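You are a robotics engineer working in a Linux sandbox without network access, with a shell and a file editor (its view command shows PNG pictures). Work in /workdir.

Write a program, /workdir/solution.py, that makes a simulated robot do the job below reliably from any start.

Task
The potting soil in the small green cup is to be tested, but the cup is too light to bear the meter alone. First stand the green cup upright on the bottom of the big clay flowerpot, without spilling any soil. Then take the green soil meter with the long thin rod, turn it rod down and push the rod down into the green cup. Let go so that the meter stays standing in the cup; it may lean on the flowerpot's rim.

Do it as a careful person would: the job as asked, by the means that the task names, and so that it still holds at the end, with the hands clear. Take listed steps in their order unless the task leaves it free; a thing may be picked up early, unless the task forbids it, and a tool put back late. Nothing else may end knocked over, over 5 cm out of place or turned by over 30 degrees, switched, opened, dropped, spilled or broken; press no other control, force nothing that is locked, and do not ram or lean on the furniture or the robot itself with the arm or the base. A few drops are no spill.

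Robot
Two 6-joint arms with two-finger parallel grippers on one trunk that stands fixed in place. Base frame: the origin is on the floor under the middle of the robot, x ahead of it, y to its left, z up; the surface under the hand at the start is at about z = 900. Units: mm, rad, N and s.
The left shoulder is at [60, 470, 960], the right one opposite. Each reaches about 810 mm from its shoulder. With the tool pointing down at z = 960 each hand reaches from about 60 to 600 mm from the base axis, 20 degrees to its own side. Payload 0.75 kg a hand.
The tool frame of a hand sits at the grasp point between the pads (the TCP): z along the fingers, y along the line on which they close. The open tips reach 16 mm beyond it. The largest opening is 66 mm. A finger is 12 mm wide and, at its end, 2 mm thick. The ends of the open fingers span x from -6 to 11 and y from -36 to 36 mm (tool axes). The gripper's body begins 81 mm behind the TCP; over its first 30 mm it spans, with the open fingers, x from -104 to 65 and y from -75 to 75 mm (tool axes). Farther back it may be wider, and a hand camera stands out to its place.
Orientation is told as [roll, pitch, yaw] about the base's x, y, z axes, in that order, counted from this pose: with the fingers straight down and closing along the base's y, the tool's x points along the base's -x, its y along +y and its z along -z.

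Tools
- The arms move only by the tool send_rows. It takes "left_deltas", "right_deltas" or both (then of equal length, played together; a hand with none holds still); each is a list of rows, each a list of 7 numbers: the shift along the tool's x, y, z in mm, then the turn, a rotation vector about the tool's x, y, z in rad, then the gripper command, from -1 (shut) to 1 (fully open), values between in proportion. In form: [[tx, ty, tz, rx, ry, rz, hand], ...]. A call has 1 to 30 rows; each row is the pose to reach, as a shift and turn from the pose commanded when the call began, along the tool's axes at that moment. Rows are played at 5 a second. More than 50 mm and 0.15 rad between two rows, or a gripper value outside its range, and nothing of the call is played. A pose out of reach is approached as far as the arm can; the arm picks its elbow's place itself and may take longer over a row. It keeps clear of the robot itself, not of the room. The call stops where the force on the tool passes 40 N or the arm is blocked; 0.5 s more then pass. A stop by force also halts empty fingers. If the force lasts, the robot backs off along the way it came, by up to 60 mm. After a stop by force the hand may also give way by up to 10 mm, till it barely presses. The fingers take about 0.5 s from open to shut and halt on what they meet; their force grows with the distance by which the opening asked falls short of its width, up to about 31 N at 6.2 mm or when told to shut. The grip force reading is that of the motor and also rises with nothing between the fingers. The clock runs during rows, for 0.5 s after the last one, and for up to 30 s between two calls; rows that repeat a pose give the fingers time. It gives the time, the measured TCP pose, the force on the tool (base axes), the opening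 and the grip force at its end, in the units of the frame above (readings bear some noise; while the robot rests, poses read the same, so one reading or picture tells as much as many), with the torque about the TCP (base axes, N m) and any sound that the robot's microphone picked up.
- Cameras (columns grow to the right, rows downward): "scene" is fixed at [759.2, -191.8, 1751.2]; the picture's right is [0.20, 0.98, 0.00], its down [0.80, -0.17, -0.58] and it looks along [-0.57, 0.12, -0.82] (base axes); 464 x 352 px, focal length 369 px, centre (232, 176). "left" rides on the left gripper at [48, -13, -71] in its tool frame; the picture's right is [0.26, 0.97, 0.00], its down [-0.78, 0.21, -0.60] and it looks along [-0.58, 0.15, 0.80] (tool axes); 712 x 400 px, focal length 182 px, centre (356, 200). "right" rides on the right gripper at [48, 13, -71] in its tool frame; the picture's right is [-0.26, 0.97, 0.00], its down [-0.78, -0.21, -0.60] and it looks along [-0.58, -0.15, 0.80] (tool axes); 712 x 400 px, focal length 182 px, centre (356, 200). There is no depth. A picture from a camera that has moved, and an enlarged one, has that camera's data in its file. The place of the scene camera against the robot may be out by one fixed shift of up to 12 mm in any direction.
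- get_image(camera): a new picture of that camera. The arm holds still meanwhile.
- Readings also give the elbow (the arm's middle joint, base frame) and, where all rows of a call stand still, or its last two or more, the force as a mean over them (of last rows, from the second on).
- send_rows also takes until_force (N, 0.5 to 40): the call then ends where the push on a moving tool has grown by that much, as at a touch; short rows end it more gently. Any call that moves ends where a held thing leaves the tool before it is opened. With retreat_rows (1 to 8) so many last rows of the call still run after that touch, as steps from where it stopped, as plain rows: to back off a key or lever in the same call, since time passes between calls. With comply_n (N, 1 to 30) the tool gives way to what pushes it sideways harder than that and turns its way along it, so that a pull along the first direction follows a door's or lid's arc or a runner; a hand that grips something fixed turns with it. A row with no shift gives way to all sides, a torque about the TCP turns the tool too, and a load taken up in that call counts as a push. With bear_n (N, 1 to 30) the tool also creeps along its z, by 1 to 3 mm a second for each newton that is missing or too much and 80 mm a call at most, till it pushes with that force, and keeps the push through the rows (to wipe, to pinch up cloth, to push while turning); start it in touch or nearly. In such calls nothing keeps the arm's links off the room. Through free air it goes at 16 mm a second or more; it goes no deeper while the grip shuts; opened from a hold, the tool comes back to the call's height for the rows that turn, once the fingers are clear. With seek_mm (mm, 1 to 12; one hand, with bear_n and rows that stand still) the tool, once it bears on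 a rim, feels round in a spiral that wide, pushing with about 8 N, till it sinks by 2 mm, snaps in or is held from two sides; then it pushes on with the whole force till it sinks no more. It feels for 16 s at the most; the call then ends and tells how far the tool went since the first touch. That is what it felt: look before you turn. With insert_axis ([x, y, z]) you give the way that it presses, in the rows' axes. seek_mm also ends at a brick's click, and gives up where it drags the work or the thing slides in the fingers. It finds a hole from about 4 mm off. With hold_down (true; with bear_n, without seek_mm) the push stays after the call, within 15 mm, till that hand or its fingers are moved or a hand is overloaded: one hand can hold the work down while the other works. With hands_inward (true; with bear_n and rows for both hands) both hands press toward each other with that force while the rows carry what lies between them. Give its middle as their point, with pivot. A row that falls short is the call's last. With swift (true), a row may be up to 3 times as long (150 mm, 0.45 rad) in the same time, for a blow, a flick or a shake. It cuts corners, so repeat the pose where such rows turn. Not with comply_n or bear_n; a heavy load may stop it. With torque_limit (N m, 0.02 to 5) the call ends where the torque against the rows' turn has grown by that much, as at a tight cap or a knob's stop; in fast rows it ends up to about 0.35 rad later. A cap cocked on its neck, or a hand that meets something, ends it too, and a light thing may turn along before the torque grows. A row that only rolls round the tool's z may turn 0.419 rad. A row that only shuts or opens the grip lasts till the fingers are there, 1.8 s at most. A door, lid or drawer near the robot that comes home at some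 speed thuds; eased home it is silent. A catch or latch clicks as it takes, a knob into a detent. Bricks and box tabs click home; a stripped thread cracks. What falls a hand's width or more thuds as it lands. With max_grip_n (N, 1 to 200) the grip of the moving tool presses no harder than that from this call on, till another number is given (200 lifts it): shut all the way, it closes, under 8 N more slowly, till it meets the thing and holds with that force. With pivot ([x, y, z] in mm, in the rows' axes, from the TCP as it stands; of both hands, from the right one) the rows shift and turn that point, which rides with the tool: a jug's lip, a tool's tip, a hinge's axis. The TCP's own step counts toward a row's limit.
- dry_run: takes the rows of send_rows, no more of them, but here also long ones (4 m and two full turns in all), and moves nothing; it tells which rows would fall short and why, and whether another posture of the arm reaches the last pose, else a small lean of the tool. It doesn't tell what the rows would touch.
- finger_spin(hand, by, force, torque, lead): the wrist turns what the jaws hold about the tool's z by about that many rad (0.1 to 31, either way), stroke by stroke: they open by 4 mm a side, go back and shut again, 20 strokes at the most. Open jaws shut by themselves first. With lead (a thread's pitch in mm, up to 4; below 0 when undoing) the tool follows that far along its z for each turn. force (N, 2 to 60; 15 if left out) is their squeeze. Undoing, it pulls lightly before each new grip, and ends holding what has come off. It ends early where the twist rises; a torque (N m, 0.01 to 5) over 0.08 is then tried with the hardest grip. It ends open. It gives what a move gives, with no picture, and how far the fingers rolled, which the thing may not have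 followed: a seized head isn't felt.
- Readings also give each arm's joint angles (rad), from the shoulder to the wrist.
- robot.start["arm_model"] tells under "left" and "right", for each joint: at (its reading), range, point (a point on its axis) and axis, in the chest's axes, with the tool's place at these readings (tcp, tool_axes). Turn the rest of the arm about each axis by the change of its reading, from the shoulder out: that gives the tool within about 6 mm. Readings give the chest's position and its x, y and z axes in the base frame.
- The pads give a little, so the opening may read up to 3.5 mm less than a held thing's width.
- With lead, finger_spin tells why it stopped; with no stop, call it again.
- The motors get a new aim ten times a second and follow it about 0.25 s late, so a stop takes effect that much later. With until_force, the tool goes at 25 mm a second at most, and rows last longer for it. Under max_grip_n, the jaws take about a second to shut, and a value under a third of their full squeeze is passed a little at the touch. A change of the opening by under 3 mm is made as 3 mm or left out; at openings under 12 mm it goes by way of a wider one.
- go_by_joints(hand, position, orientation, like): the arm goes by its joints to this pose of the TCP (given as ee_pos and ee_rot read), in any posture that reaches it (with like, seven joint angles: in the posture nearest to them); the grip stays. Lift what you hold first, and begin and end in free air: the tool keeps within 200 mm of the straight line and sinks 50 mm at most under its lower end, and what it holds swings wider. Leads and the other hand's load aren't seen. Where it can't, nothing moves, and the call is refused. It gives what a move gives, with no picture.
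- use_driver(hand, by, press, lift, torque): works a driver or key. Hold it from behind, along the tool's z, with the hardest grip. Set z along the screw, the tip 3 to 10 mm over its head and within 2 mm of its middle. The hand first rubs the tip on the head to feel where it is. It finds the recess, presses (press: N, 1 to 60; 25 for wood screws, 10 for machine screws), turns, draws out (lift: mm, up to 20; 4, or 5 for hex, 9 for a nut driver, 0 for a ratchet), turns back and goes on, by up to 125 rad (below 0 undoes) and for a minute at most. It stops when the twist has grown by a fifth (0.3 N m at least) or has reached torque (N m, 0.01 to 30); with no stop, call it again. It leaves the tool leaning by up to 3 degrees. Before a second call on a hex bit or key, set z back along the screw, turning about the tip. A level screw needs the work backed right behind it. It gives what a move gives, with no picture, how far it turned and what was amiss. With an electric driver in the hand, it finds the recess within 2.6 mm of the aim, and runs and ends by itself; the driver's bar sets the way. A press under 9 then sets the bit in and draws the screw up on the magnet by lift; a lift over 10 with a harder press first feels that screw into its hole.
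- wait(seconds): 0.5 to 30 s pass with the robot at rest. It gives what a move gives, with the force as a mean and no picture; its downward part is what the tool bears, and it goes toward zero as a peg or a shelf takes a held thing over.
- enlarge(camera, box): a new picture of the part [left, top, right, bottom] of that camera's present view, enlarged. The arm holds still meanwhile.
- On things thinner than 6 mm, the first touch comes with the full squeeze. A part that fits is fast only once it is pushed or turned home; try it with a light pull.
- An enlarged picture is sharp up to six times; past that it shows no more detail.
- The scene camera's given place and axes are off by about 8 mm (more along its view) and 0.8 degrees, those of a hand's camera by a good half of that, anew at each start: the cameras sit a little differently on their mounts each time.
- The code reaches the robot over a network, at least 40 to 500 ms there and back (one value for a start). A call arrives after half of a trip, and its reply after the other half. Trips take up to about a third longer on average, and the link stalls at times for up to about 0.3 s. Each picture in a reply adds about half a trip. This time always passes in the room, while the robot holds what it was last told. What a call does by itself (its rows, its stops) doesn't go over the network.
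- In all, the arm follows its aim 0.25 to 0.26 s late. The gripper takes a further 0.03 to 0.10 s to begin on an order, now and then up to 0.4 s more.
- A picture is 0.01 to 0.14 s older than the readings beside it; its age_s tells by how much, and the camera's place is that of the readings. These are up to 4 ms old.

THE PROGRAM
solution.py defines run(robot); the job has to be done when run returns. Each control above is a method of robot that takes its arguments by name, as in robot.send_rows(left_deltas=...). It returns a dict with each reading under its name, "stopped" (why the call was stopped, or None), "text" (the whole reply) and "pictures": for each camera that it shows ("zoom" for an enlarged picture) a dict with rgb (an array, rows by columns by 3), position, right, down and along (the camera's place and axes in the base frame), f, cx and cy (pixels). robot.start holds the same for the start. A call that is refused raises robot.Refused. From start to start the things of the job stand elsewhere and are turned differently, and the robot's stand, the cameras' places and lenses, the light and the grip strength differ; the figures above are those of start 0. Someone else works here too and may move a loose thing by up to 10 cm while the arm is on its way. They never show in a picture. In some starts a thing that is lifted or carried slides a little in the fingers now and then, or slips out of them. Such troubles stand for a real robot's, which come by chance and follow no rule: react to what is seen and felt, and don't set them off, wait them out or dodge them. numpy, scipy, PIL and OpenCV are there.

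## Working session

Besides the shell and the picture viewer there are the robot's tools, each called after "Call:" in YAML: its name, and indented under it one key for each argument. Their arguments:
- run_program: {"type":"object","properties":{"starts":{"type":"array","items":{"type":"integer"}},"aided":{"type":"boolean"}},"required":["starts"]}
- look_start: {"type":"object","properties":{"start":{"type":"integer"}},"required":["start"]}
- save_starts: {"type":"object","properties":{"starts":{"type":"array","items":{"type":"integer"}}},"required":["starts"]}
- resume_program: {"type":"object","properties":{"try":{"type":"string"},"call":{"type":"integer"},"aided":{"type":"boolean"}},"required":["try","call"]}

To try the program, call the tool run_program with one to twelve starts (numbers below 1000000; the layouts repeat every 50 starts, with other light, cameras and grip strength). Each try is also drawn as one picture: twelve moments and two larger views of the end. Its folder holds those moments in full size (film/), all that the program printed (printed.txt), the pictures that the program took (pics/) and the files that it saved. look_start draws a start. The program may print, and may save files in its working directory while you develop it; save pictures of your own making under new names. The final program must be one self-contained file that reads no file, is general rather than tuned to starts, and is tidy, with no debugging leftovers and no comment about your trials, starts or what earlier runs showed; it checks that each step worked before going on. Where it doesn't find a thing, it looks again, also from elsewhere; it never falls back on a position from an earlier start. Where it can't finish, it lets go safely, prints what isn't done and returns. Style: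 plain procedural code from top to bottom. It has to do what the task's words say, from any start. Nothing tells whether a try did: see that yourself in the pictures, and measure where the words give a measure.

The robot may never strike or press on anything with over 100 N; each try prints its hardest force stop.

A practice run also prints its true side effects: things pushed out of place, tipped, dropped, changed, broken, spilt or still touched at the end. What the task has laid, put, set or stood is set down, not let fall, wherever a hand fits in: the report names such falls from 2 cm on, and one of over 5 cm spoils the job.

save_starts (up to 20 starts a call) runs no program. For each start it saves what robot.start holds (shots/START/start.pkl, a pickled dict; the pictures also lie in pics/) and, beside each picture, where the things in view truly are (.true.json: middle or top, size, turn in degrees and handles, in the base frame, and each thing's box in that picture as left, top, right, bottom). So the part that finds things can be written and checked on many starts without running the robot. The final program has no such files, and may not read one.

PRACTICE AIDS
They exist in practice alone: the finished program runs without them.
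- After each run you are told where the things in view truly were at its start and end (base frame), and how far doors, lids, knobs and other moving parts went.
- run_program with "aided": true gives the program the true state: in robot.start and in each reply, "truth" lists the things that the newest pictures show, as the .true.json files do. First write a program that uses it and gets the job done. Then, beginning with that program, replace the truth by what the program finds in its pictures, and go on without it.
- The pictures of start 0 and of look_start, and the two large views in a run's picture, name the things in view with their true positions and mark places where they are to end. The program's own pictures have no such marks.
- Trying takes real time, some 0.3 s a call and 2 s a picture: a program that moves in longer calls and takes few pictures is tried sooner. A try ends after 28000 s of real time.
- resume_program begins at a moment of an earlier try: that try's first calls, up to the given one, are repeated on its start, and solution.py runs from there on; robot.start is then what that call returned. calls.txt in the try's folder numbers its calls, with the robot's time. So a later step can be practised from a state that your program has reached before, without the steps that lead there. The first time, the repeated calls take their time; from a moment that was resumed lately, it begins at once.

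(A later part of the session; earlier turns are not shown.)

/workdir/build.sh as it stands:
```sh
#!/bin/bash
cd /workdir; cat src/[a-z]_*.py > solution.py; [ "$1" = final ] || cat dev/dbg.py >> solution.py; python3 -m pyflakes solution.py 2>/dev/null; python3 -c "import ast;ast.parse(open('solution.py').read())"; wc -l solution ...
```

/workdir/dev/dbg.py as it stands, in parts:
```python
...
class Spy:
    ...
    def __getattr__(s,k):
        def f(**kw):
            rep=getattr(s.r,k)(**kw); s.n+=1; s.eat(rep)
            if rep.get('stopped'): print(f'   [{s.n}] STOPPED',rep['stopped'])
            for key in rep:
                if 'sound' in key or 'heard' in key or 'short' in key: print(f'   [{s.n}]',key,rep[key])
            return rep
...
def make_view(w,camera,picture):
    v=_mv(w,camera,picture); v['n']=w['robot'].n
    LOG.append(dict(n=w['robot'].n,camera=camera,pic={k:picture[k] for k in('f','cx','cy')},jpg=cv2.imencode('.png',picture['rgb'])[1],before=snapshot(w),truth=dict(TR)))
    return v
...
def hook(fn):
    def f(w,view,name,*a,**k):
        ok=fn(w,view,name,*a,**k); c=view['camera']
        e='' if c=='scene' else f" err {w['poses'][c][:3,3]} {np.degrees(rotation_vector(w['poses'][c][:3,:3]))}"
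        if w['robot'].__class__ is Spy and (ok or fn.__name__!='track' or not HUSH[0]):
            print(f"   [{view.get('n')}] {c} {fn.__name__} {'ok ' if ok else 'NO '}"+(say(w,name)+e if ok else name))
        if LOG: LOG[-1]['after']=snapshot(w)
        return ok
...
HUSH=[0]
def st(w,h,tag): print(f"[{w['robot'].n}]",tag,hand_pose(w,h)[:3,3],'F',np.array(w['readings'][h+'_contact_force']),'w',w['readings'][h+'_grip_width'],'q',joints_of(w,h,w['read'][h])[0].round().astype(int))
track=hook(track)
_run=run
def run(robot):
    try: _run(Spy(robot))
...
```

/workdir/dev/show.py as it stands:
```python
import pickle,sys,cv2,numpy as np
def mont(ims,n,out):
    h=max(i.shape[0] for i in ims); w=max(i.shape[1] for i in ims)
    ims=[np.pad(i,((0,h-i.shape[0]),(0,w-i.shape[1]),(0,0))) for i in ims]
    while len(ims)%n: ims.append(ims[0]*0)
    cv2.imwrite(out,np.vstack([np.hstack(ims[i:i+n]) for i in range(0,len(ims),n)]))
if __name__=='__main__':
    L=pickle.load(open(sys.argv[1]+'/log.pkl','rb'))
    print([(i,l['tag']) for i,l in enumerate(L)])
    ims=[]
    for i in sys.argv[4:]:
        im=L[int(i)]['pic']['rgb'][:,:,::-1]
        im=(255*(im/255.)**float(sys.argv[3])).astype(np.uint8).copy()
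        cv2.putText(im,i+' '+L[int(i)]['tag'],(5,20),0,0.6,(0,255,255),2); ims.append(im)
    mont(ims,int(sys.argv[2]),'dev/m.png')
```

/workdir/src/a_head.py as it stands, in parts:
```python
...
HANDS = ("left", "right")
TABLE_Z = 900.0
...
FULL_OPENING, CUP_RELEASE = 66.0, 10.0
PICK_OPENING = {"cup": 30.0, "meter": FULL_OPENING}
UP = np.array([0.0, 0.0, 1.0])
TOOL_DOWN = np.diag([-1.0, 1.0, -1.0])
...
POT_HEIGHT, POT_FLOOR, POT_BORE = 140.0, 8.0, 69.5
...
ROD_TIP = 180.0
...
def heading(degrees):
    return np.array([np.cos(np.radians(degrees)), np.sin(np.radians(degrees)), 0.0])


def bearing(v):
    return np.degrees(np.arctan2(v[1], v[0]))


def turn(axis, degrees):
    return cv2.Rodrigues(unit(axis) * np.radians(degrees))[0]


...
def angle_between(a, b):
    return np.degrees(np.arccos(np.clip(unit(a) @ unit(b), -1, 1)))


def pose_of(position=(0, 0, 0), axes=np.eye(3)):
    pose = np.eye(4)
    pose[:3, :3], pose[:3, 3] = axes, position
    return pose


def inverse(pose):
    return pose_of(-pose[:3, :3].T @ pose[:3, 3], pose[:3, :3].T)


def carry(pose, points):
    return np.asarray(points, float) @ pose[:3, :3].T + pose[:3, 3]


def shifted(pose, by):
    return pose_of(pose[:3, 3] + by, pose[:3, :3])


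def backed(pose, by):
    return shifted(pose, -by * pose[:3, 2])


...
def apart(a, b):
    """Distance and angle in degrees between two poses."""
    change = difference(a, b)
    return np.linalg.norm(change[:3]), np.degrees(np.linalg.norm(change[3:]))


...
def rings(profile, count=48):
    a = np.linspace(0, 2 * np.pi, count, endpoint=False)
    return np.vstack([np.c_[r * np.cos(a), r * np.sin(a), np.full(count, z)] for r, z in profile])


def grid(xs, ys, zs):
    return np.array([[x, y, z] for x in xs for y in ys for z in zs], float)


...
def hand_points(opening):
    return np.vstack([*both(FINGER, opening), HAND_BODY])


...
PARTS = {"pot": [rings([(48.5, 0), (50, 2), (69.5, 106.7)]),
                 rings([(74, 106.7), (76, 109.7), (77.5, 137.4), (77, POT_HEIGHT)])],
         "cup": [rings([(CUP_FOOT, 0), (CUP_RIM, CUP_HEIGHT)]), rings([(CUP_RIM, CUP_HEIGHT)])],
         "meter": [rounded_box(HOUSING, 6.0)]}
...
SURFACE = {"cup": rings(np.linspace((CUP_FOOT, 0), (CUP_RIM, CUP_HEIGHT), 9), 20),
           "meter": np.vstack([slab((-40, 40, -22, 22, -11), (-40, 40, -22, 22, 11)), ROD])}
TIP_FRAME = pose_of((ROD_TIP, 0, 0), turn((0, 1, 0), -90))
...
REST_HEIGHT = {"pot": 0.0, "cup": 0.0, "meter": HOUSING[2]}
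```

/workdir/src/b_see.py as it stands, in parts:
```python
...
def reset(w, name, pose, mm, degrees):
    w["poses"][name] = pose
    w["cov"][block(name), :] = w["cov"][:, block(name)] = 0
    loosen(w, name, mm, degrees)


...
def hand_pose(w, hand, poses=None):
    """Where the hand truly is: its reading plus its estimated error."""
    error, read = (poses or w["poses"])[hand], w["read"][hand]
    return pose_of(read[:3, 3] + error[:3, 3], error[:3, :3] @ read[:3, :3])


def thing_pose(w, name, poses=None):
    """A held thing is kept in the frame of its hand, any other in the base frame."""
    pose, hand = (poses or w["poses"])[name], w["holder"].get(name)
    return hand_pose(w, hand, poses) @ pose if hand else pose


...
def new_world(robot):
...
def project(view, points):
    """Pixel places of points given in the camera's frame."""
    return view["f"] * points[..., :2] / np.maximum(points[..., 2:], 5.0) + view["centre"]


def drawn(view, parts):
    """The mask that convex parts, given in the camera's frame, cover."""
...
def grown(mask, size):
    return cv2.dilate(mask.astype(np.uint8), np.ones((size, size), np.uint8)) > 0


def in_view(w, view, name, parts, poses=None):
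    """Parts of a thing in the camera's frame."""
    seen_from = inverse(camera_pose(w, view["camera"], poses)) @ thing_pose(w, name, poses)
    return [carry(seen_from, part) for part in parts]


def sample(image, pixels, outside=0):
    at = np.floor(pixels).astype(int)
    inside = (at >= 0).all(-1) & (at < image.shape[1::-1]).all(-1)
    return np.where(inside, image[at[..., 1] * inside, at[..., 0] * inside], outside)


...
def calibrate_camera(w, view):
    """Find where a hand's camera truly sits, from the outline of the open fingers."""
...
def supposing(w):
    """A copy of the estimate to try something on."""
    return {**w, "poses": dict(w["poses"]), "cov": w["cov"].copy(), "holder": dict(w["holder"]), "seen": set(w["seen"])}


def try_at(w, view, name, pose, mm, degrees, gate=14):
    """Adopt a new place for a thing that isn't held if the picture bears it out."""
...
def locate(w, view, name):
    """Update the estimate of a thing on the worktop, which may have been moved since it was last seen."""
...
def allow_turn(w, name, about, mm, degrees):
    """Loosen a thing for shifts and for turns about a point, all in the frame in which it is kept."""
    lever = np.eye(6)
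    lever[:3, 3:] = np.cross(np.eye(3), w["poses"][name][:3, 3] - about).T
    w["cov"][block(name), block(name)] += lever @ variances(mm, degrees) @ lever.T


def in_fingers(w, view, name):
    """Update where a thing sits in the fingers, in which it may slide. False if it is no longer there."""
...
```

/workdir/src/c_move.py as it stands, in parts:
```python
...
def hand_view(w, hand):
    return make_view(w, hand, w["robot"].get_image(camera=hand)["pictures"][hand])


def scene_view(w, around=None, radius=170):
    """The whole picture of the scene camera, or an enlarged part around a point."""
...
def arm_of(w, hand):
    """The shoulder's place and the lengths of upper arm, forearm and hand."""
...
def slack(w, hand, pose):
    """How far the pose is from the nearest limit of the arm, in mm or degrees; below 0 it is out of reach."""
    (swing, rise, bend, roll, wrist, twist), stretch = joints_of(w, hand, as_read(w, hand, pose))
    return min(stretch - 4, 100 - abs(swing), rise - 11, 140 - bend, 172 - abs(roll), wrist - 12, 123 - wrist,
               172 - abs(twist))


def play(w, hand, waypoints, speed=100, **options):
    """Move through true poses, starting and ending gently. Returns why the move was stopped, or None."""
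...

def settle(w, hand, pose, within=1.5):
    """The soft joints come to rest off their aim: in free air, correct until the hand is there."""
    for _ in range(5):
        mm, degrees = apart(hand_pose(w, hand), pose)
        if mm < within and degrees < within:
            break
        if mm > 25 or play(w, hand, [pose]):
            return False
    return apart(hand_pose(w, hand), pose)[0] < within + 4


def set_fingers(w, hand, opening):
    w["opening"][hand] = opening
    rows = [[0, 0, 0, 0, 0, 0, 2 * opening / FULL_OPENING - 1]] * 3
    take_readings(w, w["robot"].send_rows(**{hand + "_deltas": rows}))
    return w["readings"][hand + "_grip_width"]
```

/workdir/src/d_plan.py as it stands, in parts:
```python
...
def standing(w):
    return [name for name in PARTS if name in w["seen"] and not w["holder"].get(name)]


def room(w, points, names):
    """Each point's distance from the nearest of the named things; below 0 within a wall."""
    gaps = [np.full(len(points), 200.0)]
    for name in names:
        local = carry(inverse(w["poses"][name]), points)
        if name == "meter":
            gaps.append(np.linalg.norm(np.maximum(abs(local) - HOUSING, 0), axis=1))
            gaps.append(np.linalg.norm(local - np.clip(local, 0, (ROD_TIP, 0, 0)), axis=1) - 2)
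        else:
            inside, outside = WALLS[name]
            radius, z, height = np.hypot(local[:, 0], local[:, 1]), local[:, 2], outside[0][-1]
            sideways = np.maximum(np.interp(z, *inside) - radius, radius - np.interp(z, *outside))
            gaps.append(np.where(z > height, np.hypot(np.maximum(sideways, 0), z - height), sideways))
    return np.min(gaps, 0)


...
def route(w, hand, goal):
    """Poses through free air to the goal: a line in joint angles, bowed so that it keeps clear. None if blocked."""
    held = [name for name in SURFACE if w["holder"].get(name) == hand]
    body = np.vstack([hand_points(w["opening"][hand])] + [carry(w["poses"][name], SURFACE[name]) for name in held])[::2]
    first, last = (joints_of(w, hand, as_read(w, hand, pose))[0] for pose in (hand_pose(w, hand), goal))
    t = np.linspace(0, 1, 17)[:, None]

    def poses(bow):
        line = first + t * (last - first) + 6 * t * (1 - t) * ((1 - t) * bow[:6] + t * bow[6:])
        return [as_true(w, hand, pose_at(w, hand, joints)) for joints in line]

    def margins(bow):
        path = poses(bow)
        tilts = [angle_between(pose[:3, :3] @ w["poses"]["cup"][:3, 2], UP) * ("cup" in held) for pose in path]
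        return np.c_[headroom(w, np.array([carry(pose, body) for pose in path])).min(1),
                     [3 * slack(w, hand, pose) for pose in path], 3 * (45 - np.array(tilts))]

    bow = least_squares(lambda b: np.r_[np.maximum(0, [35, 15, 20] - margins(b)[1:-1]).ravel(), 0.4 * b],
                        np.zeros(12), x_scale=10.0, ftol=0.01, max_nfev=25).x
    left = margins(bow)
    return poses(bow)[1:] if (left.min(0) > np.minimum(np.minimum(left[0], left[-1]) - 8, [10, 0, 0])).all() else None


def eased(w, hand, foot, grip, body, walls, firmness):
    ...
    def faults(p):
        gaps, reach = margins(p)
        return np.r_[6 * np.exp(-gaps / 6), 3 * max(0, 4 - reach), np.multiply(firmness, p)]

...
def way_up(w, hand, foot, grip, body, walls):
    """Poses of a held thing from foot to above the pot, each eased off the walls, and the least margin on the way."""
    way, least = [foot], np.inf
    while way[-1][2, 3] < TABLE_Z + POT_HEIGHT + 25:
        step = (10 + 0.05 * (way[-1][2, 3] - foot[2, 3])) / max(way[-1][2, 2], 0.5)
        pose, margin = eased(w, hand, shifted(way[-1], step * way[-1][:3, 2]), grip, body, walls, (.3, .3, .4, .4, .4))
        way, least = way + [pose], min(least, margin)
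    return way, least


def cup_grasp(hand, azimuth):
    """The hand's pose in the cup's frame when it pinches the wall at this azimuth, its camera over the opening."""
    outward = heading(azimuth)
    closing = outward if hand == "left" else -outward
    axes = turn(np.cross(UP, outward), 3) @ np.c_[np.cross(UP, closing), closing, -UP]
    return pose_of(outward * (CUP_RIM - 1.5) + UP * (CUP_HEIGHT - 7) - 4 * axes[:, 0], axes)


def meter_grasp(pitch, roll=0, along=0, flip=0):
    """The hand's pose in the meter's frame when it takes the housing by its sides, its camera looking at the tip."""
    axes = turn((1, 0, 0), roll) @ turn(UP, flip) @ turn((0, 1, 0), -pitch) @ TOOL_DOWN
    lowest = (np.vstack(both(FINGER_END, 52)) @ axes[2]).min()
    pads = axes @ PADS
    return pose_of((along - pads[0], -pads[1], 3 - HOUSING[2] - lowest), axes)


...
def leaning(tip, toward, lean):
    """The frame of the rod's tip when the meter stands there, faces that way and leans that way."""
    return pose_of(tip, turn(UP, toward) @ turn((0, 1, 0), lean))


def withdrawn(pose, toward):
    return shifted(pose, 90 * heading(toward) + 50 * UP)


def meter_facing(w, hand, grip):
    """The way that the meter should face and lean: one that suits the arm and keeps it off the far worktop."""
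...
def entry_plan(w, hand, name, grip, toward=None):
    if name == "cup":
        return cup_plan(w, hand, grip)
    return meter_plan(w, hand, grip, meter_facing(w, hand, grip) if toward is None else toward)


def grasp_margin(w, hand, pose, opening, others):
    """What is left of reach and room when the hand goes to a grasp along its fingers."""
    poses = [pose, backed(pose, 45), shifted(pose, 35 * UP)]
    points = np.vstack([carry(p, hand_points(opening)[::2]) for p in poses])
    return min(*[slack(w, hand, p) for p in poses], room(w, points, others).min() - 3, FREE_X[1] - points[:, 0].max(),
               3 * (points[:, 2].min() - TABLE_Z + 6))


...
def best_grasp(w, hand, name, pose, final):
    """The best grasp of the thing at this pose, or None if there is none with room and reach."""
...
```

Call:
run_program:
  starts: [9]
  aided: true

```text
start 9: the program ran to its end; ended at 163 s after 80 calls; force stops 0; side effects: none; picture: runs/007_start9/film.png
truly, at the start (base frame, mm): soil cup middle [423.0, 276.0, 943.0], turned 33.0 degrees; soil moisture meter middle [360.0, -113.0, 911.0], turned 75.0 degrees; soil cup top [423.0, 276.0, 904.0], turned 33.0 degrees; clay plant pot middle [382.0, 111.0, 970.0], turned -1.0 degrees; orange half middle [570.0, 250.0, 918.0], turned -90.0 degrees; orange half middle [570.0, 165.0, 918.0], turned -90.0 degrees; lemon half middle [660.0, 250.0, 914.0], turned -90.0 degrees; orange half middle [570.0, 80.0, 918.0], turned -90.0 degrees; lever citrus press middle [690.0, 430.0, 1077.0], turned -90.0 degrees; vacuum release key middle [605.0, 650.0, 1017.0], slid to -0.0 (shut 0.0, open 3.0); juice glass middle [770.0, 250.0, 948.0], turned -90.0 degrees; vacuum jar lid middle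 [616.0, 691.0, 1011.0], turned to 0.0 degrees (shut 0.0, open 100.0); nut cracker ram middle [700.0, -130.0, 1035.0], slid to 0.1 (shut 0.0, open 47.0); lever nut cracker middle [650.0, -130.0, 985.0], turned -90.0 degrees; nut cracker lever middle [694.0, -160.0, 1152.0], turned to 0.1 degrees (shut 0.0, open 90.0); vacuum storage jar middle [626.0, 690.0, 951.0], turned -90.0 degrees
truly, at the end (base frame, mm): soil cup middle [389.0, 106.0, 951.0], turned 41.0 degrees; clay pot top [382.0, 111.0, 908.0], turned -1.0 degrees; soil moisture meter middle [456.0, -117.0, 911.0], turned 74.0 degrees; soil cup top [389.0, 106.0, 912.0], turned 41.0 degrees; sponge middle [500.0, -700.0, 916.0]; coffee mill crank middle [640.0, -468.0, 1109.0], turned to -0.0 degrees (shut 0.0, open 360.0); washed lettuce heart middle [618.0, -589.0, 921.0], turned -90.0 degrees; vacuum pump knob middle [620.0, 690.0, 1077.0], slid to -0.0 (shut 0.0, open 30.0); coffee mill drawer middle [615.0, -410.0, 931.0], slid to 0.0 (shut 0.0, open 75.0); washed lettuce heart middle [615.0, -694.0, 917.0], turned -87.0 degrees; vacuum jar lid middle [616.0, 691.0, 1011.0], turned to 0.0 degrees (shut 0.0, open 100.0); hand coffee mill middle [640.0, -410.0, 986.0], turned -90.0 degrees; clay plant pot middle [382.0, 111.0, 970.0], turned -1.0 degrees; orange half middle [570.0, 250.0, 918.0], turned -90.0 degrees
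truly, parts that move: vacuum release key slides from 0 (shut) to 3 (open) mm: -0 at the start, -0 to -0 on the way, -0 at the end; vacuum jar lid turns from 0 (shut) to 100 (open) degrees: 0 at the start, 0 to 0 on the way, 0 at the end; nut cracker ram slides from 0 (shut) to 47 (open) mm: 0.1 at the start, 0.1 to 0.1 on the way, 0.1 at the end; nut cracker lever turns from 0 (shut) to 90 (open) degrees: 0.1 at the start, 0.1 to 0.1 on the way, 0.1 at the end; coffee mill drawer slides from 0 (shut) to 75 (open) mm: 0 at the start, 0 to 0 on the way, 0 at the end; vacuum pump knob slides from 0 (shut) to 30 (open) mm: -0 at the start, -0 to -0 on the way, -0 at the end; citrus press ram slides from 0 (shut) to 90 (open) mm: 0 at the start, 0 to 0 on the way, 0 at the end; crown caps drawer slides from 0 (shut) to 135 (open) mm: 0 at the start, 0 to 0 on the way, 0 at the end
382.0, 111.0, 970.0] t0 err [ 5.3 -2.4  1.4] [-0.3  1.8 -1. ]
   [28] left track ok cup [393.9  99.1 953.5] tilt 1.9 true [389.0, 106.0, 951.0] t0 err [ 5.1 -2.3  1.3] [-0.3  1.8 -1. ]
True
   [30] scene track ok meter [ 365.4 -120.8  910.9] tilt 90.0 true [360.0, -113.0, 911.0] t0 tip [394.3 -14.7 910.9]
   [32] right track ok pot [386.9 104.1 970. ] tilt 0.1 true [382.0, 111.0, 970.0] t0 err [ 4.7 -5.2  2.3] [-1.8 -2.3 -0.2]
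   [32] right track ok meter [ 365.5 -120.9  910.9] tilt 90.0 true [360.0, -113.0, 911.0] t0 tip [394.5 -14.8 910.9] err [ 5.  -4.7 -0.4] [-1.4 -2.4 -0.1]
   [39] right track NO meter
   [39] right track NO meter
False
   margin -40.9
[42] level 13 [ -34.2 -829.6  957.4] F [-0.2 -3.8  4.8] w 65.9 q [-91  39  62 -35 125  55]
   [43] right track NO meter
   [43] right track NO meter
   [43] right track NO pot
   [43] right track NO cup
   margin -40.9
[44] level 9 [ -37.9 -826.6  955.8] F [ 0.5 -6.   3.6] w 65.9 q [-92  39  62 -35 125  55]
   [45] right track NO meter
   [45] right track NO meter
   [45] right track NO pot
   [45] right track NO cup
   margin -40.9
[46] level 5 [ -41.9 -822.9  953.9] F [-0.8 -3.   3.5] w 65.9 q [-92  39  63 -35 125  56]
   [47] right track NO meter
   [47] right track NO meter
   [47] right track NO pot
   [47] right track NO cup
   margin -40.9
[50] push [394.5 -14.8 910.9] [ -48.8 -816.   946.7] F [ 0.  -0.1  3.8] w 65.9 q [-94  38  64 -34 125  57]
[52] push [394.5 -14.8 910.9] [ -57.8 -806.4  934.5] F [-0.4 -4.9  4.2] w 65.9 q [-96  37  65 -34 125  59]
[53] push [394.5 -14.8 910.9] [ -60.  -801.4  930.6] F [0.6 1.8 3.4] w 65.9 q [-96  36  66 -33 125  60]
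[54] push [394.5 -14.8 910.9] [ -62.6 -798.   927.4] F [ 0.1 -5.7  3.7] w 65.9 q [-97  36  67 -33 125  61]
[55] push [394.5 -14.8 910.9] [ -65.6 -792.8  921.1] F [-0.5 -5.4  4.8] w 65.9 q [-98  35  67 -32 125  62]
   [56] right track NO meter
   [56] right track NO meter
   [56] right track NO pot
   [56] right track NO cup
lean 18 tip [394.5 -14.8 910.9] cup room 44.886992119192
[70] leant [394.5 -14.8 910.9] [ -52.7 -737.8  631.7] F [ 1.1 13.8 11.1] w 65.9 q [-96   9  75 -26  81  79]
   [71] right track NO meter
   [71] right track NO meter
   [71] right track NO pot
   [71] right track NO cup
[73] open [ -52.7 -738.2  631.6] F [ 0.8 11.7  9.7] w 65.9 q [-96   9  75 -26  81  79]
   [76] right track NO pot
   [76] right track NO meter
   [78] scene track ok pot [386.6 103.9 970. ] tilt 0.1 true [382.0, 111.0, 970.0] t0
   [78] scene track NO meter
```

```bash
cd /workdir; head -48 runs/007*/printed.txt | cut -c1-210; sed -n 30,42p runs/007*/calls.txt | cut -c1-150; python3 dev/ov.py 007 2 28 32 39 30 >/dev/null
```

```text
   [0] scene track NO pot
   [0] scene track ok pot [398.1 104.9 970. ] tilt 0.0 true [382.0, 111.0, 970.0] t0
   [0] scene track NO cup
   [0] scene track ok cup [440.8 268.4 942.4] tilt 0.0 true [423.0, 276.0, 943.0] t0
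   [1] scene track NO meter
   [1] scene track ok meter [ 376.6 -120.3  911. ] tilt 90.0 true [360.0, -113.0, 911.0] t0 tip [405.8 -14.3 911. ]
   [0] left track ok pot [394.6 104.3 970.1] tilt 0.0 true [382.0, 111.0, 970.0] t0 err [ 1.9 -3.2  4.3] [-1.9  1.8  2.3]
   [0] left track ok cup [428.9 268.4 942.5] tilt 0.1 true [423.0, 276.0, 943.0] t0 err [ 8.1 -7.7  2.8] [-1.3  2.6 -0.6]
   [0] left track NO meter
   [0] right track ok pot [386.1 103.6 970.1] tilt 0.1 true [382.0, 111.0, 970.0] t0 err [2.8 2.5 0.7] [ 0.4 -2.1 -2.3]
   [0] right track NO cup
   [0] right track ok meter [ 364.9 -120.6  910.9] tilt 90.0 true [360.0, -113.0, 911.0] t0 tip [393.6 -14.4 910.9] err [5.3 0.5 0.3] [ 0.6 -2.1 -1.2]
   [4] left track NO pot
   [4] left track ok cup [429.  268.2 942.5] tilt 0.1 true [423.0, 276.0, 943.0] t0 err [ 7.9 -5.2  0.9] [-1.7  2.6 -0.5]
   [9] left track ok cup [429.2 268.2 942.5] tilt 0.1 true [423.0, 276.0, 943.0] t0 err [ 7.8 -4.6  1.1] [-1.5  2.6 -0.7]
   [11] left track ok cup [429.2 267.9 942.5] tilt 0.1 true [423.0, 276.0, 943.0] t0 err [ 7.7 -4.3  1.1] [-1.4  2.6 -0.9]
[12] before shut [406.3 297.4 980.1] F [ 1.7 -0.7  5.2] w 30.1 q [-27  76  91   2  70 -74]
[13] shut [406.2 297.4 979.2] F [ 6.  -4.  11.5] w 4.0 q [-27  76  92   1  70 -73]
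   [14] left track ok cup [430.6 269.4 941.9] tilt 0.8 true [424.0, 277.0, 943.0] t0 inhand [  1.7 -33.   81.7] ax [  1.   -2.6 -57.2] err [ 7.7 -4.3  1.1] [-1.4  2.6 -0.9]
[15] lifted [ 404.4  298.5 1001. ] F [-1.4  1.7 -9.9] w 4.0 q [-27  76  87   1  76 -74]
   [16] left track ok cup [427.5 270.5 962. ] tilt 1.2 true [421.0, 279.0, 963.0] t2 inhand [  3.4 -33.7  82.3] ax [ -0.2  -2.  -57.3] err [ 7.7 -4.3  1.1] [-1.4  2.6 -0.9]
True
   margin 4.2
[17] level 13 [ 368.   125.3 1158.9] F [-14.8  18.4 -18. ] w 3.5 q [-50  51  19   4 120 -95]
   [18] left track ok cup [ 391.4   99.5 1120.4] tilt 2.0 true [387.0, 110.0, 1120.0] t3 inhand [  2.9 -31.1  81.8] ax [ -0.3  -3.5 -57.2] err [ 7.7 -4.3  1.1] [-1.4  2.6 -0.9]
   [18] left track ok pot [386.4 103.5 970.1] tilt 0.1 true [382.0, 111.0, 970.0] t0 err [ 6.5 -3.4  0.4] [-0.2  2.8 -0.9]
   margin 4.0
[19] level 6 [ 371.2  119.3 1045.9] F [ 15.1 -19.2   7.2] w 3.8 q [-50  56  49   3  99 -96]
   [20] left track ok cup [ 391.5   96.  1004.5] tilt 7.2 true [388.0, 105.0, 1006.0] t8 inhand [  3.2 -31.5  81.4] ax [ -0.3  -3.1 -57.2] err [ 6.5 -3.4  0.4] [-0.2  2.8 -0.9]
   [20] left track ok pot [386.5 103.4 970.1] tilt 0.1 true [382.0, 111.0, 970.0] t0 err [ 5.4 -2.2  1.1] [-0.5  2.3 -1.1]
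   margin 4.1
[21] level 2 [ 368.4  123.6 1012.8] F [ 12.1 -16.6   4.1] w 3.8 q [-50  57  58   3  91 -97]
   [22] left track ok cup [389.2 100.5 972.1] tilt 7.3 true [387.0, 108.0, 972.0] t7 inhand [  2.9 -30.5  81.1] ax [ -0.2  -3.8 -57.2] err [ 5.4 -2.2  1.1] [-0.5  2.3 -1.1]
   [22] left track ok pot [386.7 103.4 970.1] tilt 0.1 true [382.0, 111.0, 970.0] t0 err [ 5.1 -2.1  0.7] [-0.2  2.2 -1.2]
   margin 3.9
[24] down [369.3 123.7 989. ] F [  9.1 -12.5   6.4] w 3.2 q [-49  61  68   2  79 -97]
   [25] left track ok cup [393.2  98.5 951.3] tilt 1.9 true [391.0, 106.0, 952.0] t2 inhand [  1.1 -30.4  81.3] ax [  0.2  -3.9 -57.2] err [ 5.1 -2.1  0.7] [-0.2  2.2 -1.2]
   [25] left track ok pot [387.1 103.5 970.1] tilt 0.1 true [382.0, 111.0, 970.0] t0 err [ 4.  -2.4 -0.6] [-1.   2.5 -1.1]
[26] open [368.9 122.1 987.4] F [ 10.2 -13.4   4.6] w 10.6 q [-49  61  68   2  79 -97]
   [28] left track ok pot [387.  103.6 970.1] tilt 0.1 true [382.0, 111.0, 970.0] t0 err [ 5.3 -2.4  1.4] [-0.3  1.8 -1. ]
   [28] left track ok cup [393.9  99.1 953.5] tilt 1.9 true [389.0, 106.0, 951.0] t0 err [ 5.1 -2.3  1.3] [-0.3  1.8 -1. ]
True
   [30] scene track ok meter [ 365.4 -120.8  910.9] tilt 90.0 true [360.0, -113.0, 911.0] t0 tip [394.3 -14.7 910.9]
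   [32] right track ok pot [386.9 104.1 970. ] tilt 0.1 true [382.0, 111.0, 970.0] t0 err [ 4.7 -5.2  2.3] [-1.8 -2.3 -0.2]
   [32] right track ok meter [ 365.5 -120.9  910.9] tilt 90.0 true [360.0, -113.0, 911.0] t0 tip [394.5 -14.8 910.9] err [ 5.  -4.7 -0.4] [-1.4 -2.4 -0.1]
   [39] right track NO meter
   [39] right track NO meter
False
30 47.9 s enlarge
31 52.1 s send_rows
32 52.3 s get_image
33 55.3 s send_rows
34 56.3 s send_rows
35 57.2 s send_rows
36 58.1 s send_rows
37 59.1 s send_rows
38 60.1 s send_rows
39 60.3 s get_image
40 62.5 s send_rows
41 70.4 s send_rows
42 75.2 s send_rows
```

View /workdir/dev/m.png

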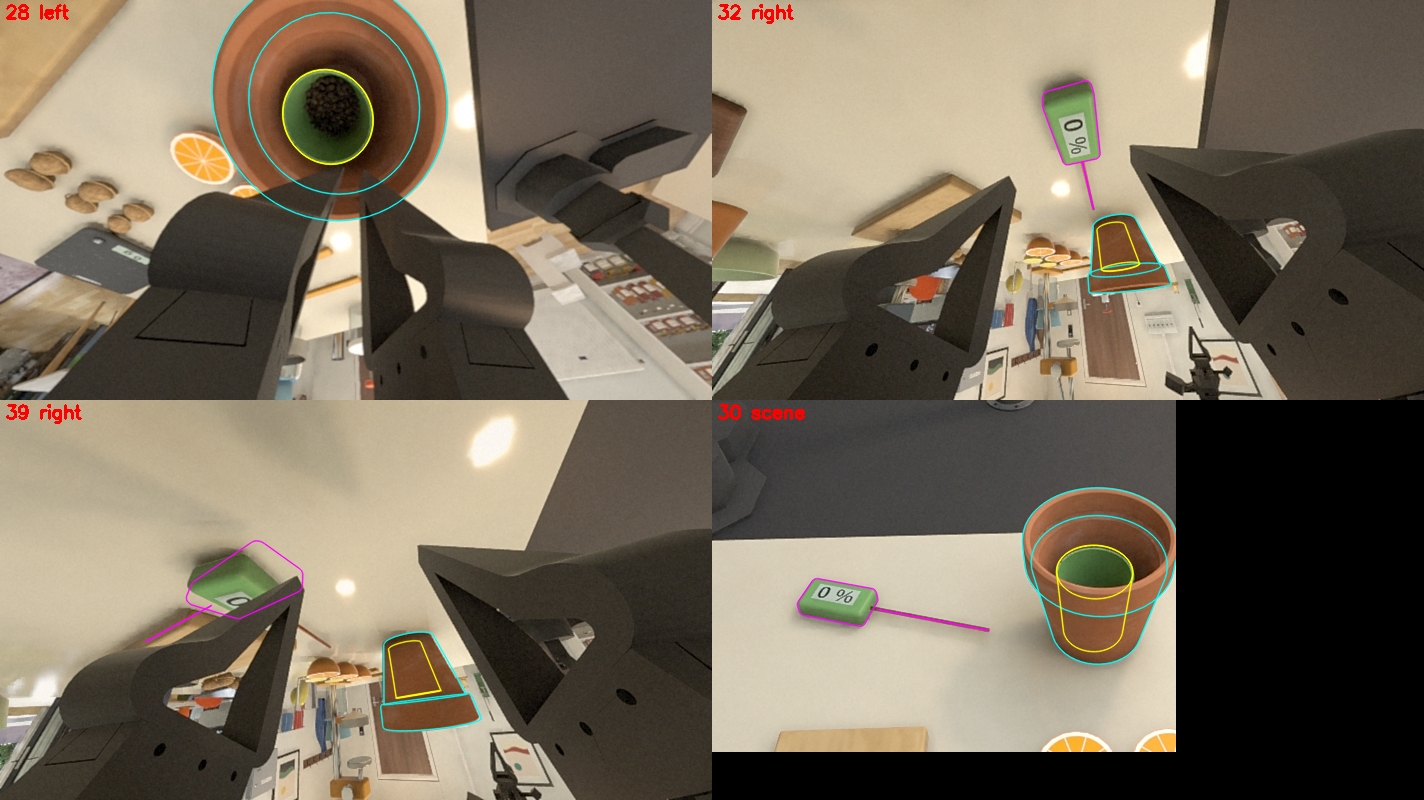

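```bash
cd /workdir; python3 - <<'E'
d=open('/workdir/src/d_plan.py').read()
d=d.replace('''    held = [name for name in SURFACE if w["holder"].get(name) == hand]
    body = np.vstack([hand_points(w["opening"][hand])] + [carry(w["poses"][name], SURFACE[name]) for name in held])[::2]
''','''    body, with_cup = hand_and_load(w, hand)[::2], w["holder"].get("cup") == hand
''').replace('* ("cup" in held) for','* with_cup for')
d=d.replace('''def room(w''','''def hand_and_load(w, hand):
    """Points on the hand and on what it holds, in the hand's frame."""
    load = [carry(w["poses"][name], SURFACE[name]) for name in SURFACE if w["holder"].get(name) == hand]
    return np.vstack([hand_points(w["opening"][hand]), *load])


def room(w''',1)
d=d.replace("3 * max(0, 4 - reach), np.multiply","3 * max(0, 4 - reach), 0.15 * max(0, 25 - reach), np.multiply")
d=d.replace("TABLE_Z + POT_HEIGHT + 25","TABLE_Z + POT_HEIGHT + 20")
d+='''

def usual_grasp(w, hand, name, pose):
    if name == "cup":
        return cup_grasp(hand, bearing(carry(inverse(pose), arm_of(w, hand)[0])))
    return meter_grasp(25)


def free_spots(w, name):
    """Poses of a thing on parts of the worktop that are seen to be bare."""
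    view = scene_view(w)
    bare = view["pale"] | grown(drawn(view, in_view(w, view, name, PARTS[name])), 5) & (name in standing(w))
    bare = cv2.morphologyEx(bare.astype(np.uint8), cv2.MORPH_CLOSE, np.ones((4, 4), np.uint8))
    under = rings([(25, 0), (55, 0)], 16) if name == "cup" else grid(np.linspace(-55, 190, 12), (-35, 0, 35), [-11])
    others = [other for other in standing(w) if other != name]
    spots = [pose_of(place, turn(UP, yaw))
             for place in grid(range(290, 480, 25), range(-330, 400, 30), [TABLE_Z + REST_HEIGHT[name]])
             for yaw in range(0, 360, 30)]
    return [spot for spot in spots
            if sample(bare, project(view, carry(inverse(w["poses"]["scene"]) @ spot, under))).mean() > 0.95
            and room(w, carry(spot, SURFACE[name]), others).min() > 20]


def best_spot(w, hand, name, spots, next_hand):
    """The spot where the hand can set down what it holds and from which next_hand can best go on."""
    grip, others = inverse(w["poses"][name]), standing(w)
    here = hand_pose(w, hand)

    def worth(spot):
        now = grasp_margin(w, hand, spot @ grip, PICK_OPENING[name], others)
        if now < 1:
            return -np.inf
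        then = grasp_margin(w, next_hand, spot @ usual_grasp(w, next_hand, name, spot), PICK_OPENING[name], others)
        return min(now, then, 14) - 0.01 * sum(apart(here, spot @ grip))

    worths = [worth(spot) for spot in spots]
    return spots[np.argmax(worths)] if max(worths, default=-np.inf) > -np.inf else None
'''
open('/workdir/src/d_plan.py','w').write(d)
c=open('/workdir/src/c_move.py').read()
i=c.index('def settle'); j=c.index('def set_fingers')
c=c[:i]+'''def settle(w, hand, pose):
    """The soft joints come to rest off their aim: correct a few times. Returns the distance that is left."""
    for _ in range(3):
        mm, degrees = apart(hand_pose(w, hand), pose)
        if mm < 2.5 and degrees < 2.5 or mm > 25 or play(w, hand, [pose]):
            break
    return apart(hand_pose(w, hand), pose)[0]


'''+c[j:]
open('/workdir/src/c_move.py','w').write(c)
s=open('/workdir/dev/dbg.py').read()
s=s.replace("LOG=[]\n","""LOG=[]
import builtins
_F=open('dbg.txt','w')
def dprint(*a): builtins.print(*a,file=_F,flush=True)
def print(*a): builtins.print(*a); dprint('PRINT',*a)
""")
s=s.replace("if rep.get('stopped'): print(","if rep.get('stopped'): dprint(").replace("key: print(f'","key: dprint(f'").replace("def st(w,h,tag): print(","def st(w,h,tag): dprint(").replace("            print(f\"   [{view","            dprint(f\"   [{view")
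s=s.replace("(ok or fn.__name__!='track' or not HUSH[0])","name in w['seen']")
s=s.replace("_run=run\n","""def traced(fn):
    def f(w,*a,**k):
        lab=fn.__name__+' '+' '.join(x for x in a if isinstance(x,str))
        r=fn(w,*a,**k)
        dprint(f"[{w['robot'].n} t{w['robot'].t:.0f}] == {lab} ->",r if isinstance(r,(bool,np.bool_,str,float,type(None))) else f'margin {r[1]:.1f}' if isinstance(r,tuple) else 'yes')
        return r
    return f
for _n in 'find pick fetch set_down lower stand_cup stand_meter travel rise entry_plan settle relay cup_in_pot meter_in_cup press_down lean_on_rim'.split():
    if _n in globals(): globals()[_n]=traced(globals()[_n])
_run=run
""")
open('/workdir/dev/dbg.py','w').write(s)
E
cat > src/e_steps.py <<'E'


# ---------------------------------------------------------------- getting about

def travel(w, hand, goal):
    path = route(w, hand, goal)
    return path is not None and not play(w, hand, path, 150)


def rise(w, hand):
    """Draw the hand and its load up to the height of the pot's rim, keeping off what stands around."""
    here = hand_pose(w, hand)
    points = carry(here, hand_and_load(w, hand))
    foot = pose_of(points[points[:, 2].argmin()])
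    grip = inverse(foot) @ here
    way = way_up(w, hand, foot, grip, carry(inverse(foot), points), standing(w))[0]
    return len(way) == 1 or not play(w, hand, [pose @ grip for pose in way[1:]], 70)


def park(w, hand):
    home = pose_of(arm_of(w, hand)[0] + (240, 0, 200), TOOL_DOWN)
    return apart(hand_pose(w, hand), home)[0] < 50 or rise(w, hand) and travel(w, hand, home)


def lookouts(w, hand):
    """Poses from which a hand's camera overlooks its side of the worktop."""
    inward = -1 if hand == "left" else 1
    return [pose_of(arm_of(w, hand)[0] + reach * heading(inward * swing) + 200 * UP,
                    turn(UP, inward * swing) @ TOOL_DOWN) for reach, swing in ((300, 35), (420, 60))]


# ---------------------------------------------------------------- finding

def find(w, name):
    """Look for a thing on the worktop: where it last was, then all over with the arms aside, then from the hands."""
    if name in w["seen"] and locate(w, scene_view(w, w["poses"][name][:3, 3] + 40 * UP, 200), name):
        return True
    idle = [hand for hand in HANDS if hand not in w["holder"].values()]
    for hand in idle if name in w["seen"] else ():
        park(w, hand)
    for y in (-220, 40, 300) if name == "meter" else (170, -100, 400):
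        if locate(w, scene_view(w, (400, y, TABLE_Z), 210), name):
            return True
    for hand in idle[::-1] if name == "meter" else idle:
        found = locate(w, hand_view(w, hand), name) or any(
            travel(w, hand, pose) and locate(w, hand_view(w, hand), name) for pose in lookouts(w, hand))
        park(w, hand)
        if found:
            return True
    return False


def first_look(w):
    views = {camera: make_view(w, camera, picture) for camera, picture in w["robot"].start["pictures"].items()}
    calibrated = {hand: calibrate_camera(w, views[hand]) for hand in HANDS}
    for name in ("pot", "cup"):
        locate(w, views["scene"], name)
        for hand in HANDS:
            if calibrated[hand]:
                (track if name in w["seen"] else locate)(w, views[hand], name)
    for hand in HANDS:
        if not calibrated[hand]:
            any(travel(w, hand, pose) and calibrate_camera(w, hand_view(w, hand)) for pose in lookouts(w, hand))
            park(w, hand)


def cup_in_pot(w, view):
    """Whether the picture shows the cup upright on the pot's floor."""
    floor = w["poses"]["pot"][:3, 3] + POT_FLOOR * UP
    trial = supposing(w)
    if not try_at(trial, view, "cup", pose_of(floor), (7, 7, 1.5), (2, 2, 0.1)):
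        return False
    cup = trial["poses"]["cup"]
    if np.linalg.norm(cup[:3, 3] - floor) > 18 or angle_between(cup[:3, 2], UP) > 8:
        return False
    w.update(trial)
    return True


# ---------------------------------------------------------------- taking up and setting down

def let_go(w, hand, name, opening):
    pose = thing_pose(w, name)
    set_fingers(w, hand, opening)
    w["holder"][name] = None
    reset(w, name, pose, 3, 2)


def still_held(w, hand, name, view=None):
    """Check the load in a picture. If it is gone, open the hand."""
    if in_fingers(w, view or hand_view(w, hand), name) or in_fingers(w, hand_view(w, hand), name):
        return True
    let_go(w, hand, name, PICK_OPENING[name])
    rest = pose_of((*w["poses"][name][:2, 3], TABLE_Z + REST_HEIGHT[name]), turn(UP, bearing(w["poses"][name][:3, 0])))
    reset(w, name, rest, (3, 3, 0.3), 0.1)
    return False


def hover(w, hand, name, final):
    """Bring the open hand over a thing and return the grasp that it is ready for, or None."""
    w["opening"][hand] = PICK_OPENING[name]
    for _ in range(3):
        place = w["poses"][name]
        grasp = best_grasp(w, hand, name, place, final)
        if grasp is None:
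            return None
        height = next((h for h in (100, 80, 60) if slack(w, hand, backed(place @ grasp, h)) > 5), 45)
        if not travel(w, hand, backed(place @ grasp, height)):
            return None
        view = hand_view(w, hand)
        track(w, view, "pot")
        if not locate(w, view, name):
            return None
        mm, degrees = apart(place, w["poses"][name])
        if mm < 25 and degrees < 10:
            return grasp
    return None


def pick(w, hand, name, final):
    """Take a thing from the worktop and lift it."""
    park(w, HANDS[hand == "left"])
    grasp = hover(w, hand, name, final)
    if grasp is None:
        return False
    for height in (40, 15, 0):
        place = w["poses"][name]
        if play(w, hand, [backed(place @ grasp, height)], 50):
            return False
        if height and not (locate(w, hand_view(w, hand), name) and apart(place, w["poses"][name])[0] < 10):
            return False
    if settle(w, hand, w["poses"][name] @ grasp) > 8:
        return False
    st(w, hand, 'before shut')
    set_fingers(w, hand, 0)
    st(w, hand, 'shut')
    reset(w, name, inverse(hand_pose(w, hand)) @ w["poses"][name], 4, 4)
    w["holder"][name] = hand
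    if not still_held(w, hand, name):
        return False
    play(w, hand, [shifted(hand_pose(w, hand), 35 * UP)], 50)
    st(w, hand, 'lifted')
    return still_held(w, hand, name)


def press_down(w, hand, name, height):
    """Go down until the held thing's lowest point is at this height. Returns how far above it the thing stays."""
    def gap():
        return carry(thing_pose(w, name), SURFACE[name])[:, 2].min() - height

    for _ in range(3):
        before = gap()
        if before < 0.5 or play(w, hand, [shifted(hand_pose(w, hand), -min(before + 1.5, 8) * UP)], 25):
            break
        st(w, hand, f'press {gap():.1f}')
        if before - gap() < 0.7:
            break
    return gap()


def set_down(w, hand, name, spots, next_hand):
    """Put the held thing on a free spot of the worktop."""
    spot = best_spot(w, hand, name, spots, next_hand)
    if spot is None or not rise(w, hand) or not travel(w, hand, shifted(spot, 40 * UP) @ inverse(w["poses"][name])):
        return False
    view = hand_view(w, hand)
    track(w, view, "pot")
    if not still_held(w, hand, name, view):
        return False
    play(w, hand, [shifted(spot, height * UP) @ inverse(w["poses"][name]) for height in (20, 2)], 40)
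    if press_down(w, hand, name, TABLE_Z - 2) > 15:
        return False
    let_go(w, hand, name, PICK_OPENING[name])
    reset(w, name, spot, (6, 6, 0.3), (0.1, 0.1, 0.1 + 4 * (name == "meter")))
    return rise(w, hand)


def fetch(w, name):
    """Take a thing in a hand that can put it in the pot, laying it handier first if need be. The hand, or None."""
    place = w["poses"][name]
    margins = {hand: entry_plan(w, hand, name, usual_grasp(w, hand, name, place))[1] for hand in HANDS}
    able = [hand for hand in (HANDS if name == "cup" else HANDS[::-1]) if margins[hand] > min(0, max(margins.values()) - 1)]
    for hand in able:
        if best_grasp(w, hand, name, place, True) is not None:
            return hand if pick(w, hand, name, True) else None
    for hand in sorted(HANDS, key=lambda h: h != able[0]):
        if best_grasp(w, hand, name, place, False) is not None:
            for each in HANDS:
                park(w, each)
            spots = free_spots(w, name)
            if pick(w, hand, name, False):
                set_down(w, hand, name, spots, able[0])
            break
    return None


# ---------------------------------------------------------------- the job

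def look_into_pot(w, hand, name):
    """Check the load and the pot. Returns how far the pot is from where it was thought, or None if one is missing."""
    view, before = hand_view(w, hand), w["poses"]["pot"]
    if not still_held(w, hand, name, view) or not (locate(w, view, "pot") or find(w, "pot")):
        return None
    moved = apart(before, w["poses"]["pot"])[0]
    if name == "meter" and not (moved < 10 and track(w, view, "cup") or cup_in_pot(w, view)) and moved < 10:
        return None
    return moved


def lower(w, hand, name, stops, toward=None):
    """Bring the load over the pot and down in stages, looking at each. Returns the rest of the way, or None."""
    def plan():
        return entry_plan(w, hand, name, inverse(w["poses"][name]), toward)

    for _ in range(3):
        way, margin = plan()
        if margin < -8 or not travel(w, hand, way[-1]):
            return None
        moved = look_into_pot(w, hand, name)
        if moved is None:
            return None
        if moved < 15:
            break
    else:
        return None
    level = len(way)
    for stop in stops:
        st(w, hand, f'level {level}')
        way, margin = plan()
        if margin < -8 or play(w, hand, way[stop:level][::-1], 60):
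            return None
        moved = look_into_pot(w, hand, name)
        if moved is None or moved > 15:
            return None
        level = stop
    st(w, hand, f'level {level}')
    return plan()[0][:level][::-1]


def stand_cup(w, hand):
    way = lower(w, hand, "cup", (7, 2))
    if way is None or play(w, hand, way, 25) or look_into_pot(w, hand, "cup") is None:
        return False
    st(w, hand, 'down')
    if press_down(w, hand, "cup", TABLE_Z + POT_FLOOR) > 10:
        return False
    let_go(w, hand, "cup", CUP_RELEASE)
    st(w, hand, 'open')
    rise(w, hand)
    view = hand_view(w, hand)
    return locate(w, view, "pot") and cup_in_pot(w, view)


def stand_meter(w, hand):
    toward = meter_facing(w, hand, inverse(w["poses"]["meter"]))
    way = lower(w, hand, "meter", (9, 5), toward)
    if way is None:
        return False
    scene_view(w, w["poses"]["pot"][:3, 3] + 160 * UP, 150)
    for k in range(len(way)):
        play(w, hand, way[k:k + 1], 25)
        st(w, hand, f'push {carry(thing_pose(w, "meter"), (ROD_TIP, 0, 0))}')
    look_into_pot(w, hand, "meter")
    scene_view(w, w["poses"]["pot"][:3, 3] + 160 * UP, 150)
    frame = thing_pose(w, "meter") @ TIP_FRAME
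    grip = inverse(frame) @ hand_pose(w, hand)
    surface = carry(inverse(TIP_FRAME), SURFACE["meter"])
    lean = next(a for a in range(0, 45) if room(w, carry(leaning(frame[:3, 3], toward, a), surface), ["pot"]).min() < 1)
    dprint('lean', lean, 'tip', frame[:3, 3], 'cup room', room(w, carry(leaning(frame[:3, 3], toward, lean), surface), ["cup"]).min())
    play(w, hand, [leaning(frame[:3, 3], toward, a) @ grip for a in np.linspace(angle_between(frame[:3, 2], UP), lean, 4)[1:]], 30)
    st(w, hand, f'leant {carry(thing_pose(w, "meter"), (ROD_TIP, 0, 0))}')
    look_into_pot(w, hand, "meter")
    scene_view(w, w["poses"]["pot"][:3, 3] + 160 * UP, 150)
    let_go(w, hand, "meter", FULL_OPENING)
    st(w, hand, 'open')
    hand_view(w, hand)
    play(w, hand, [withdrawn(hand_pose(w, hand), toward)], 50)
    allow_turn(w, "meter", frame[:3, 3], 8, 8)
    view = hand_view(w, hand)
    track(w, view, "pot")
    track(w, view, "meter", 30)
    w["robot"].wait(seconds=3)
    view = scene_view(w, w["poses"]["pot"][:3, 3] + 160 * UP, 150)
    track(w, view, "pot")
    track(w, view, "meter", 30)
    return True


def put_in(w, name):
    """One attempt to bring a thing from the worktop to its place. It ends with empty hands unless it can't let go."""
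    hand = w["holder"].get(name)
    if not hand and find(w, "pot") and find(w, name):
        hand = fetch(w, name)
    done = bool(hand) and rise(w, hand) and (stand_cup if name == "cup" else stand_meter)(w, hand)
    if not done:
        for each in HANDS:
            rise(w, each)
    return done


def run(robot):
    w = new_world(robot)
    first_look(w)
    find(w, "meter")
    for name in ("cup", "meter"):
        if not any(put_in(w, name) for _ in range(6)):
            print("Not done:", name)
            break
        for hand in HANDS:
            park(w, hand)
E
./build.sh
```

```text
1200 solution.py
```

Call:
run_program:
  starts: [9]
  aided: true

```text
start 9: the program ran to its end; ended at 119 s after 73 calls; force stops 0; side effects: none; picture: runs/008_start9/film.png
truly, at the start (base frame, mm): soil cup middle [423.0, 276.0, 943.0], turned 33.0 degrees; soil moisture meter middle [360.0, -113.0, 911.0], turned 75.0 degrees; soil cup top [423.0, 276.0, 904.0], turned 33.0 degrees; clay plant pot middle [382.0, 111.0, 970.0], turned -1.0 degrees; orange half middle [570.0, 250.0, 918.0], turned -90.0 degrees; orange half middle [570.0, 165.0, 918.0], turned -90.0 degrees; lemon half middle [660.0, 250.0, 914.0], turned -90.0 degrees; orange half middle [570.0, 80.0, 918.0], turned -90.0 degrees; lever citrus press middle [690.0, 430.0, 1077.0], turned -90.0 degrees; vacuum release key middle [605.0, 650.0, 1017.0], slid to -0.0 (shut 0.0, open 3.0); juice glass middle [770.0, 250.0, 948.0], turned -90.0 degrees; vacuum jar lid middle [616.0, 691.0, 1011.0], turned to 0.0 degrees (shut 0.0, open 100.0); nut cracker ram middle [700.0, -130.0, 1035.0], slid to 0.1 (shut 0.0, open 47.0); lever nut cracker middle [650.0, -130.0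, 985.0], turned -90.0 degrees; nut cracker lever middle [694.0, -160.0, 1152.0], turned to 0.1 degrees (shut 0.0, open 90.0); vacuum storage jar middle [626.0, 690.0, 951.0], turned -90.0 degrees
truly, at the end (base frame, mm): soil cup middle [390.0, 107.0, 951.0], turned 36.0 degrees; clay pot top [383.0, 110.0, 908.0], turned -1.0 degrees; soil moisture meter middle [384.0, 74.0, 1009.0], turned 97.0 degrees; soil cup top [390.0, 107.0, 912.0], turned 36.0 degrees; coffee mill crank middle [640.0, -468.0, 1109.0], turned to -0.0 degrees (shut 0.0, open 360.0); vacuum release key middle [605.0, 650.0, 1017.0], slid to -0.0 (shut 0.0, open 3.0); sponge middle [500.0, -700.0, 916.0]; coffee mill drawer middle [615.0, -410.0, 931.0], slid to 0.0 (shut 0.0, open 75.0); hand coffee mill middle [640.0, -410.0, 986.0], turned -90.0 degrees; clay plant pot middle [383.0, 110.0, 970.0], turned -1.0 degrees; vacuum jar lid middle [616.0, 691.0, 1011.0], turned to 0.0 degrees (shut 0.0, open 100.0); washed lettuce heart middle [618.0, -589.0, 921.0], turned -90.0 degrees; orange half middle [570.0, 250.0, 918.0], turned -90.0 degrees; vacuum storage jar middle [626.0, 690.0, 951.0], turned -90.0 degrees
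truly, parts that move: vacuum release key slides from 0 (shut) to 3 (open) mm: -0 at the start, -0 to -0 on the way, -0 at the end; vacuum jar lid turns from 0 (shut) to 100 (open) degrees: 0 at the start, 0 to 0 on the way, 0 at the end; nut cracker ram slides from 0 (shut) to 47 (open) mm: 0.1 at the start, 0.1 to 0.1 on the way, 0.1 at the end; nut cracker lever turns from 0 (shut) to 90 (open) degrees: 0.1 at the start, 0.1 to 0.1 on the way, 0.1 at the end; coffee mill drawer slides from 0 (shut) to 75 (open) mm: 0 at the start, 0 to 0 on the way, 0 at the end; vacuum pump knob slides from 0 (shut) to 30 (open) mm: -0 at the start, -0 to -0 on the way, -0 at the end; citrus press ram slides from 0 (shut) to 90 (open) mm: 0 at the start, 0 to 0 on the way, 0 at the end; coffee mill crank turns from 0 (shut) to 360 (open) degrees: -0 at the start, -0 to -0 on the way, -0 at the end
```

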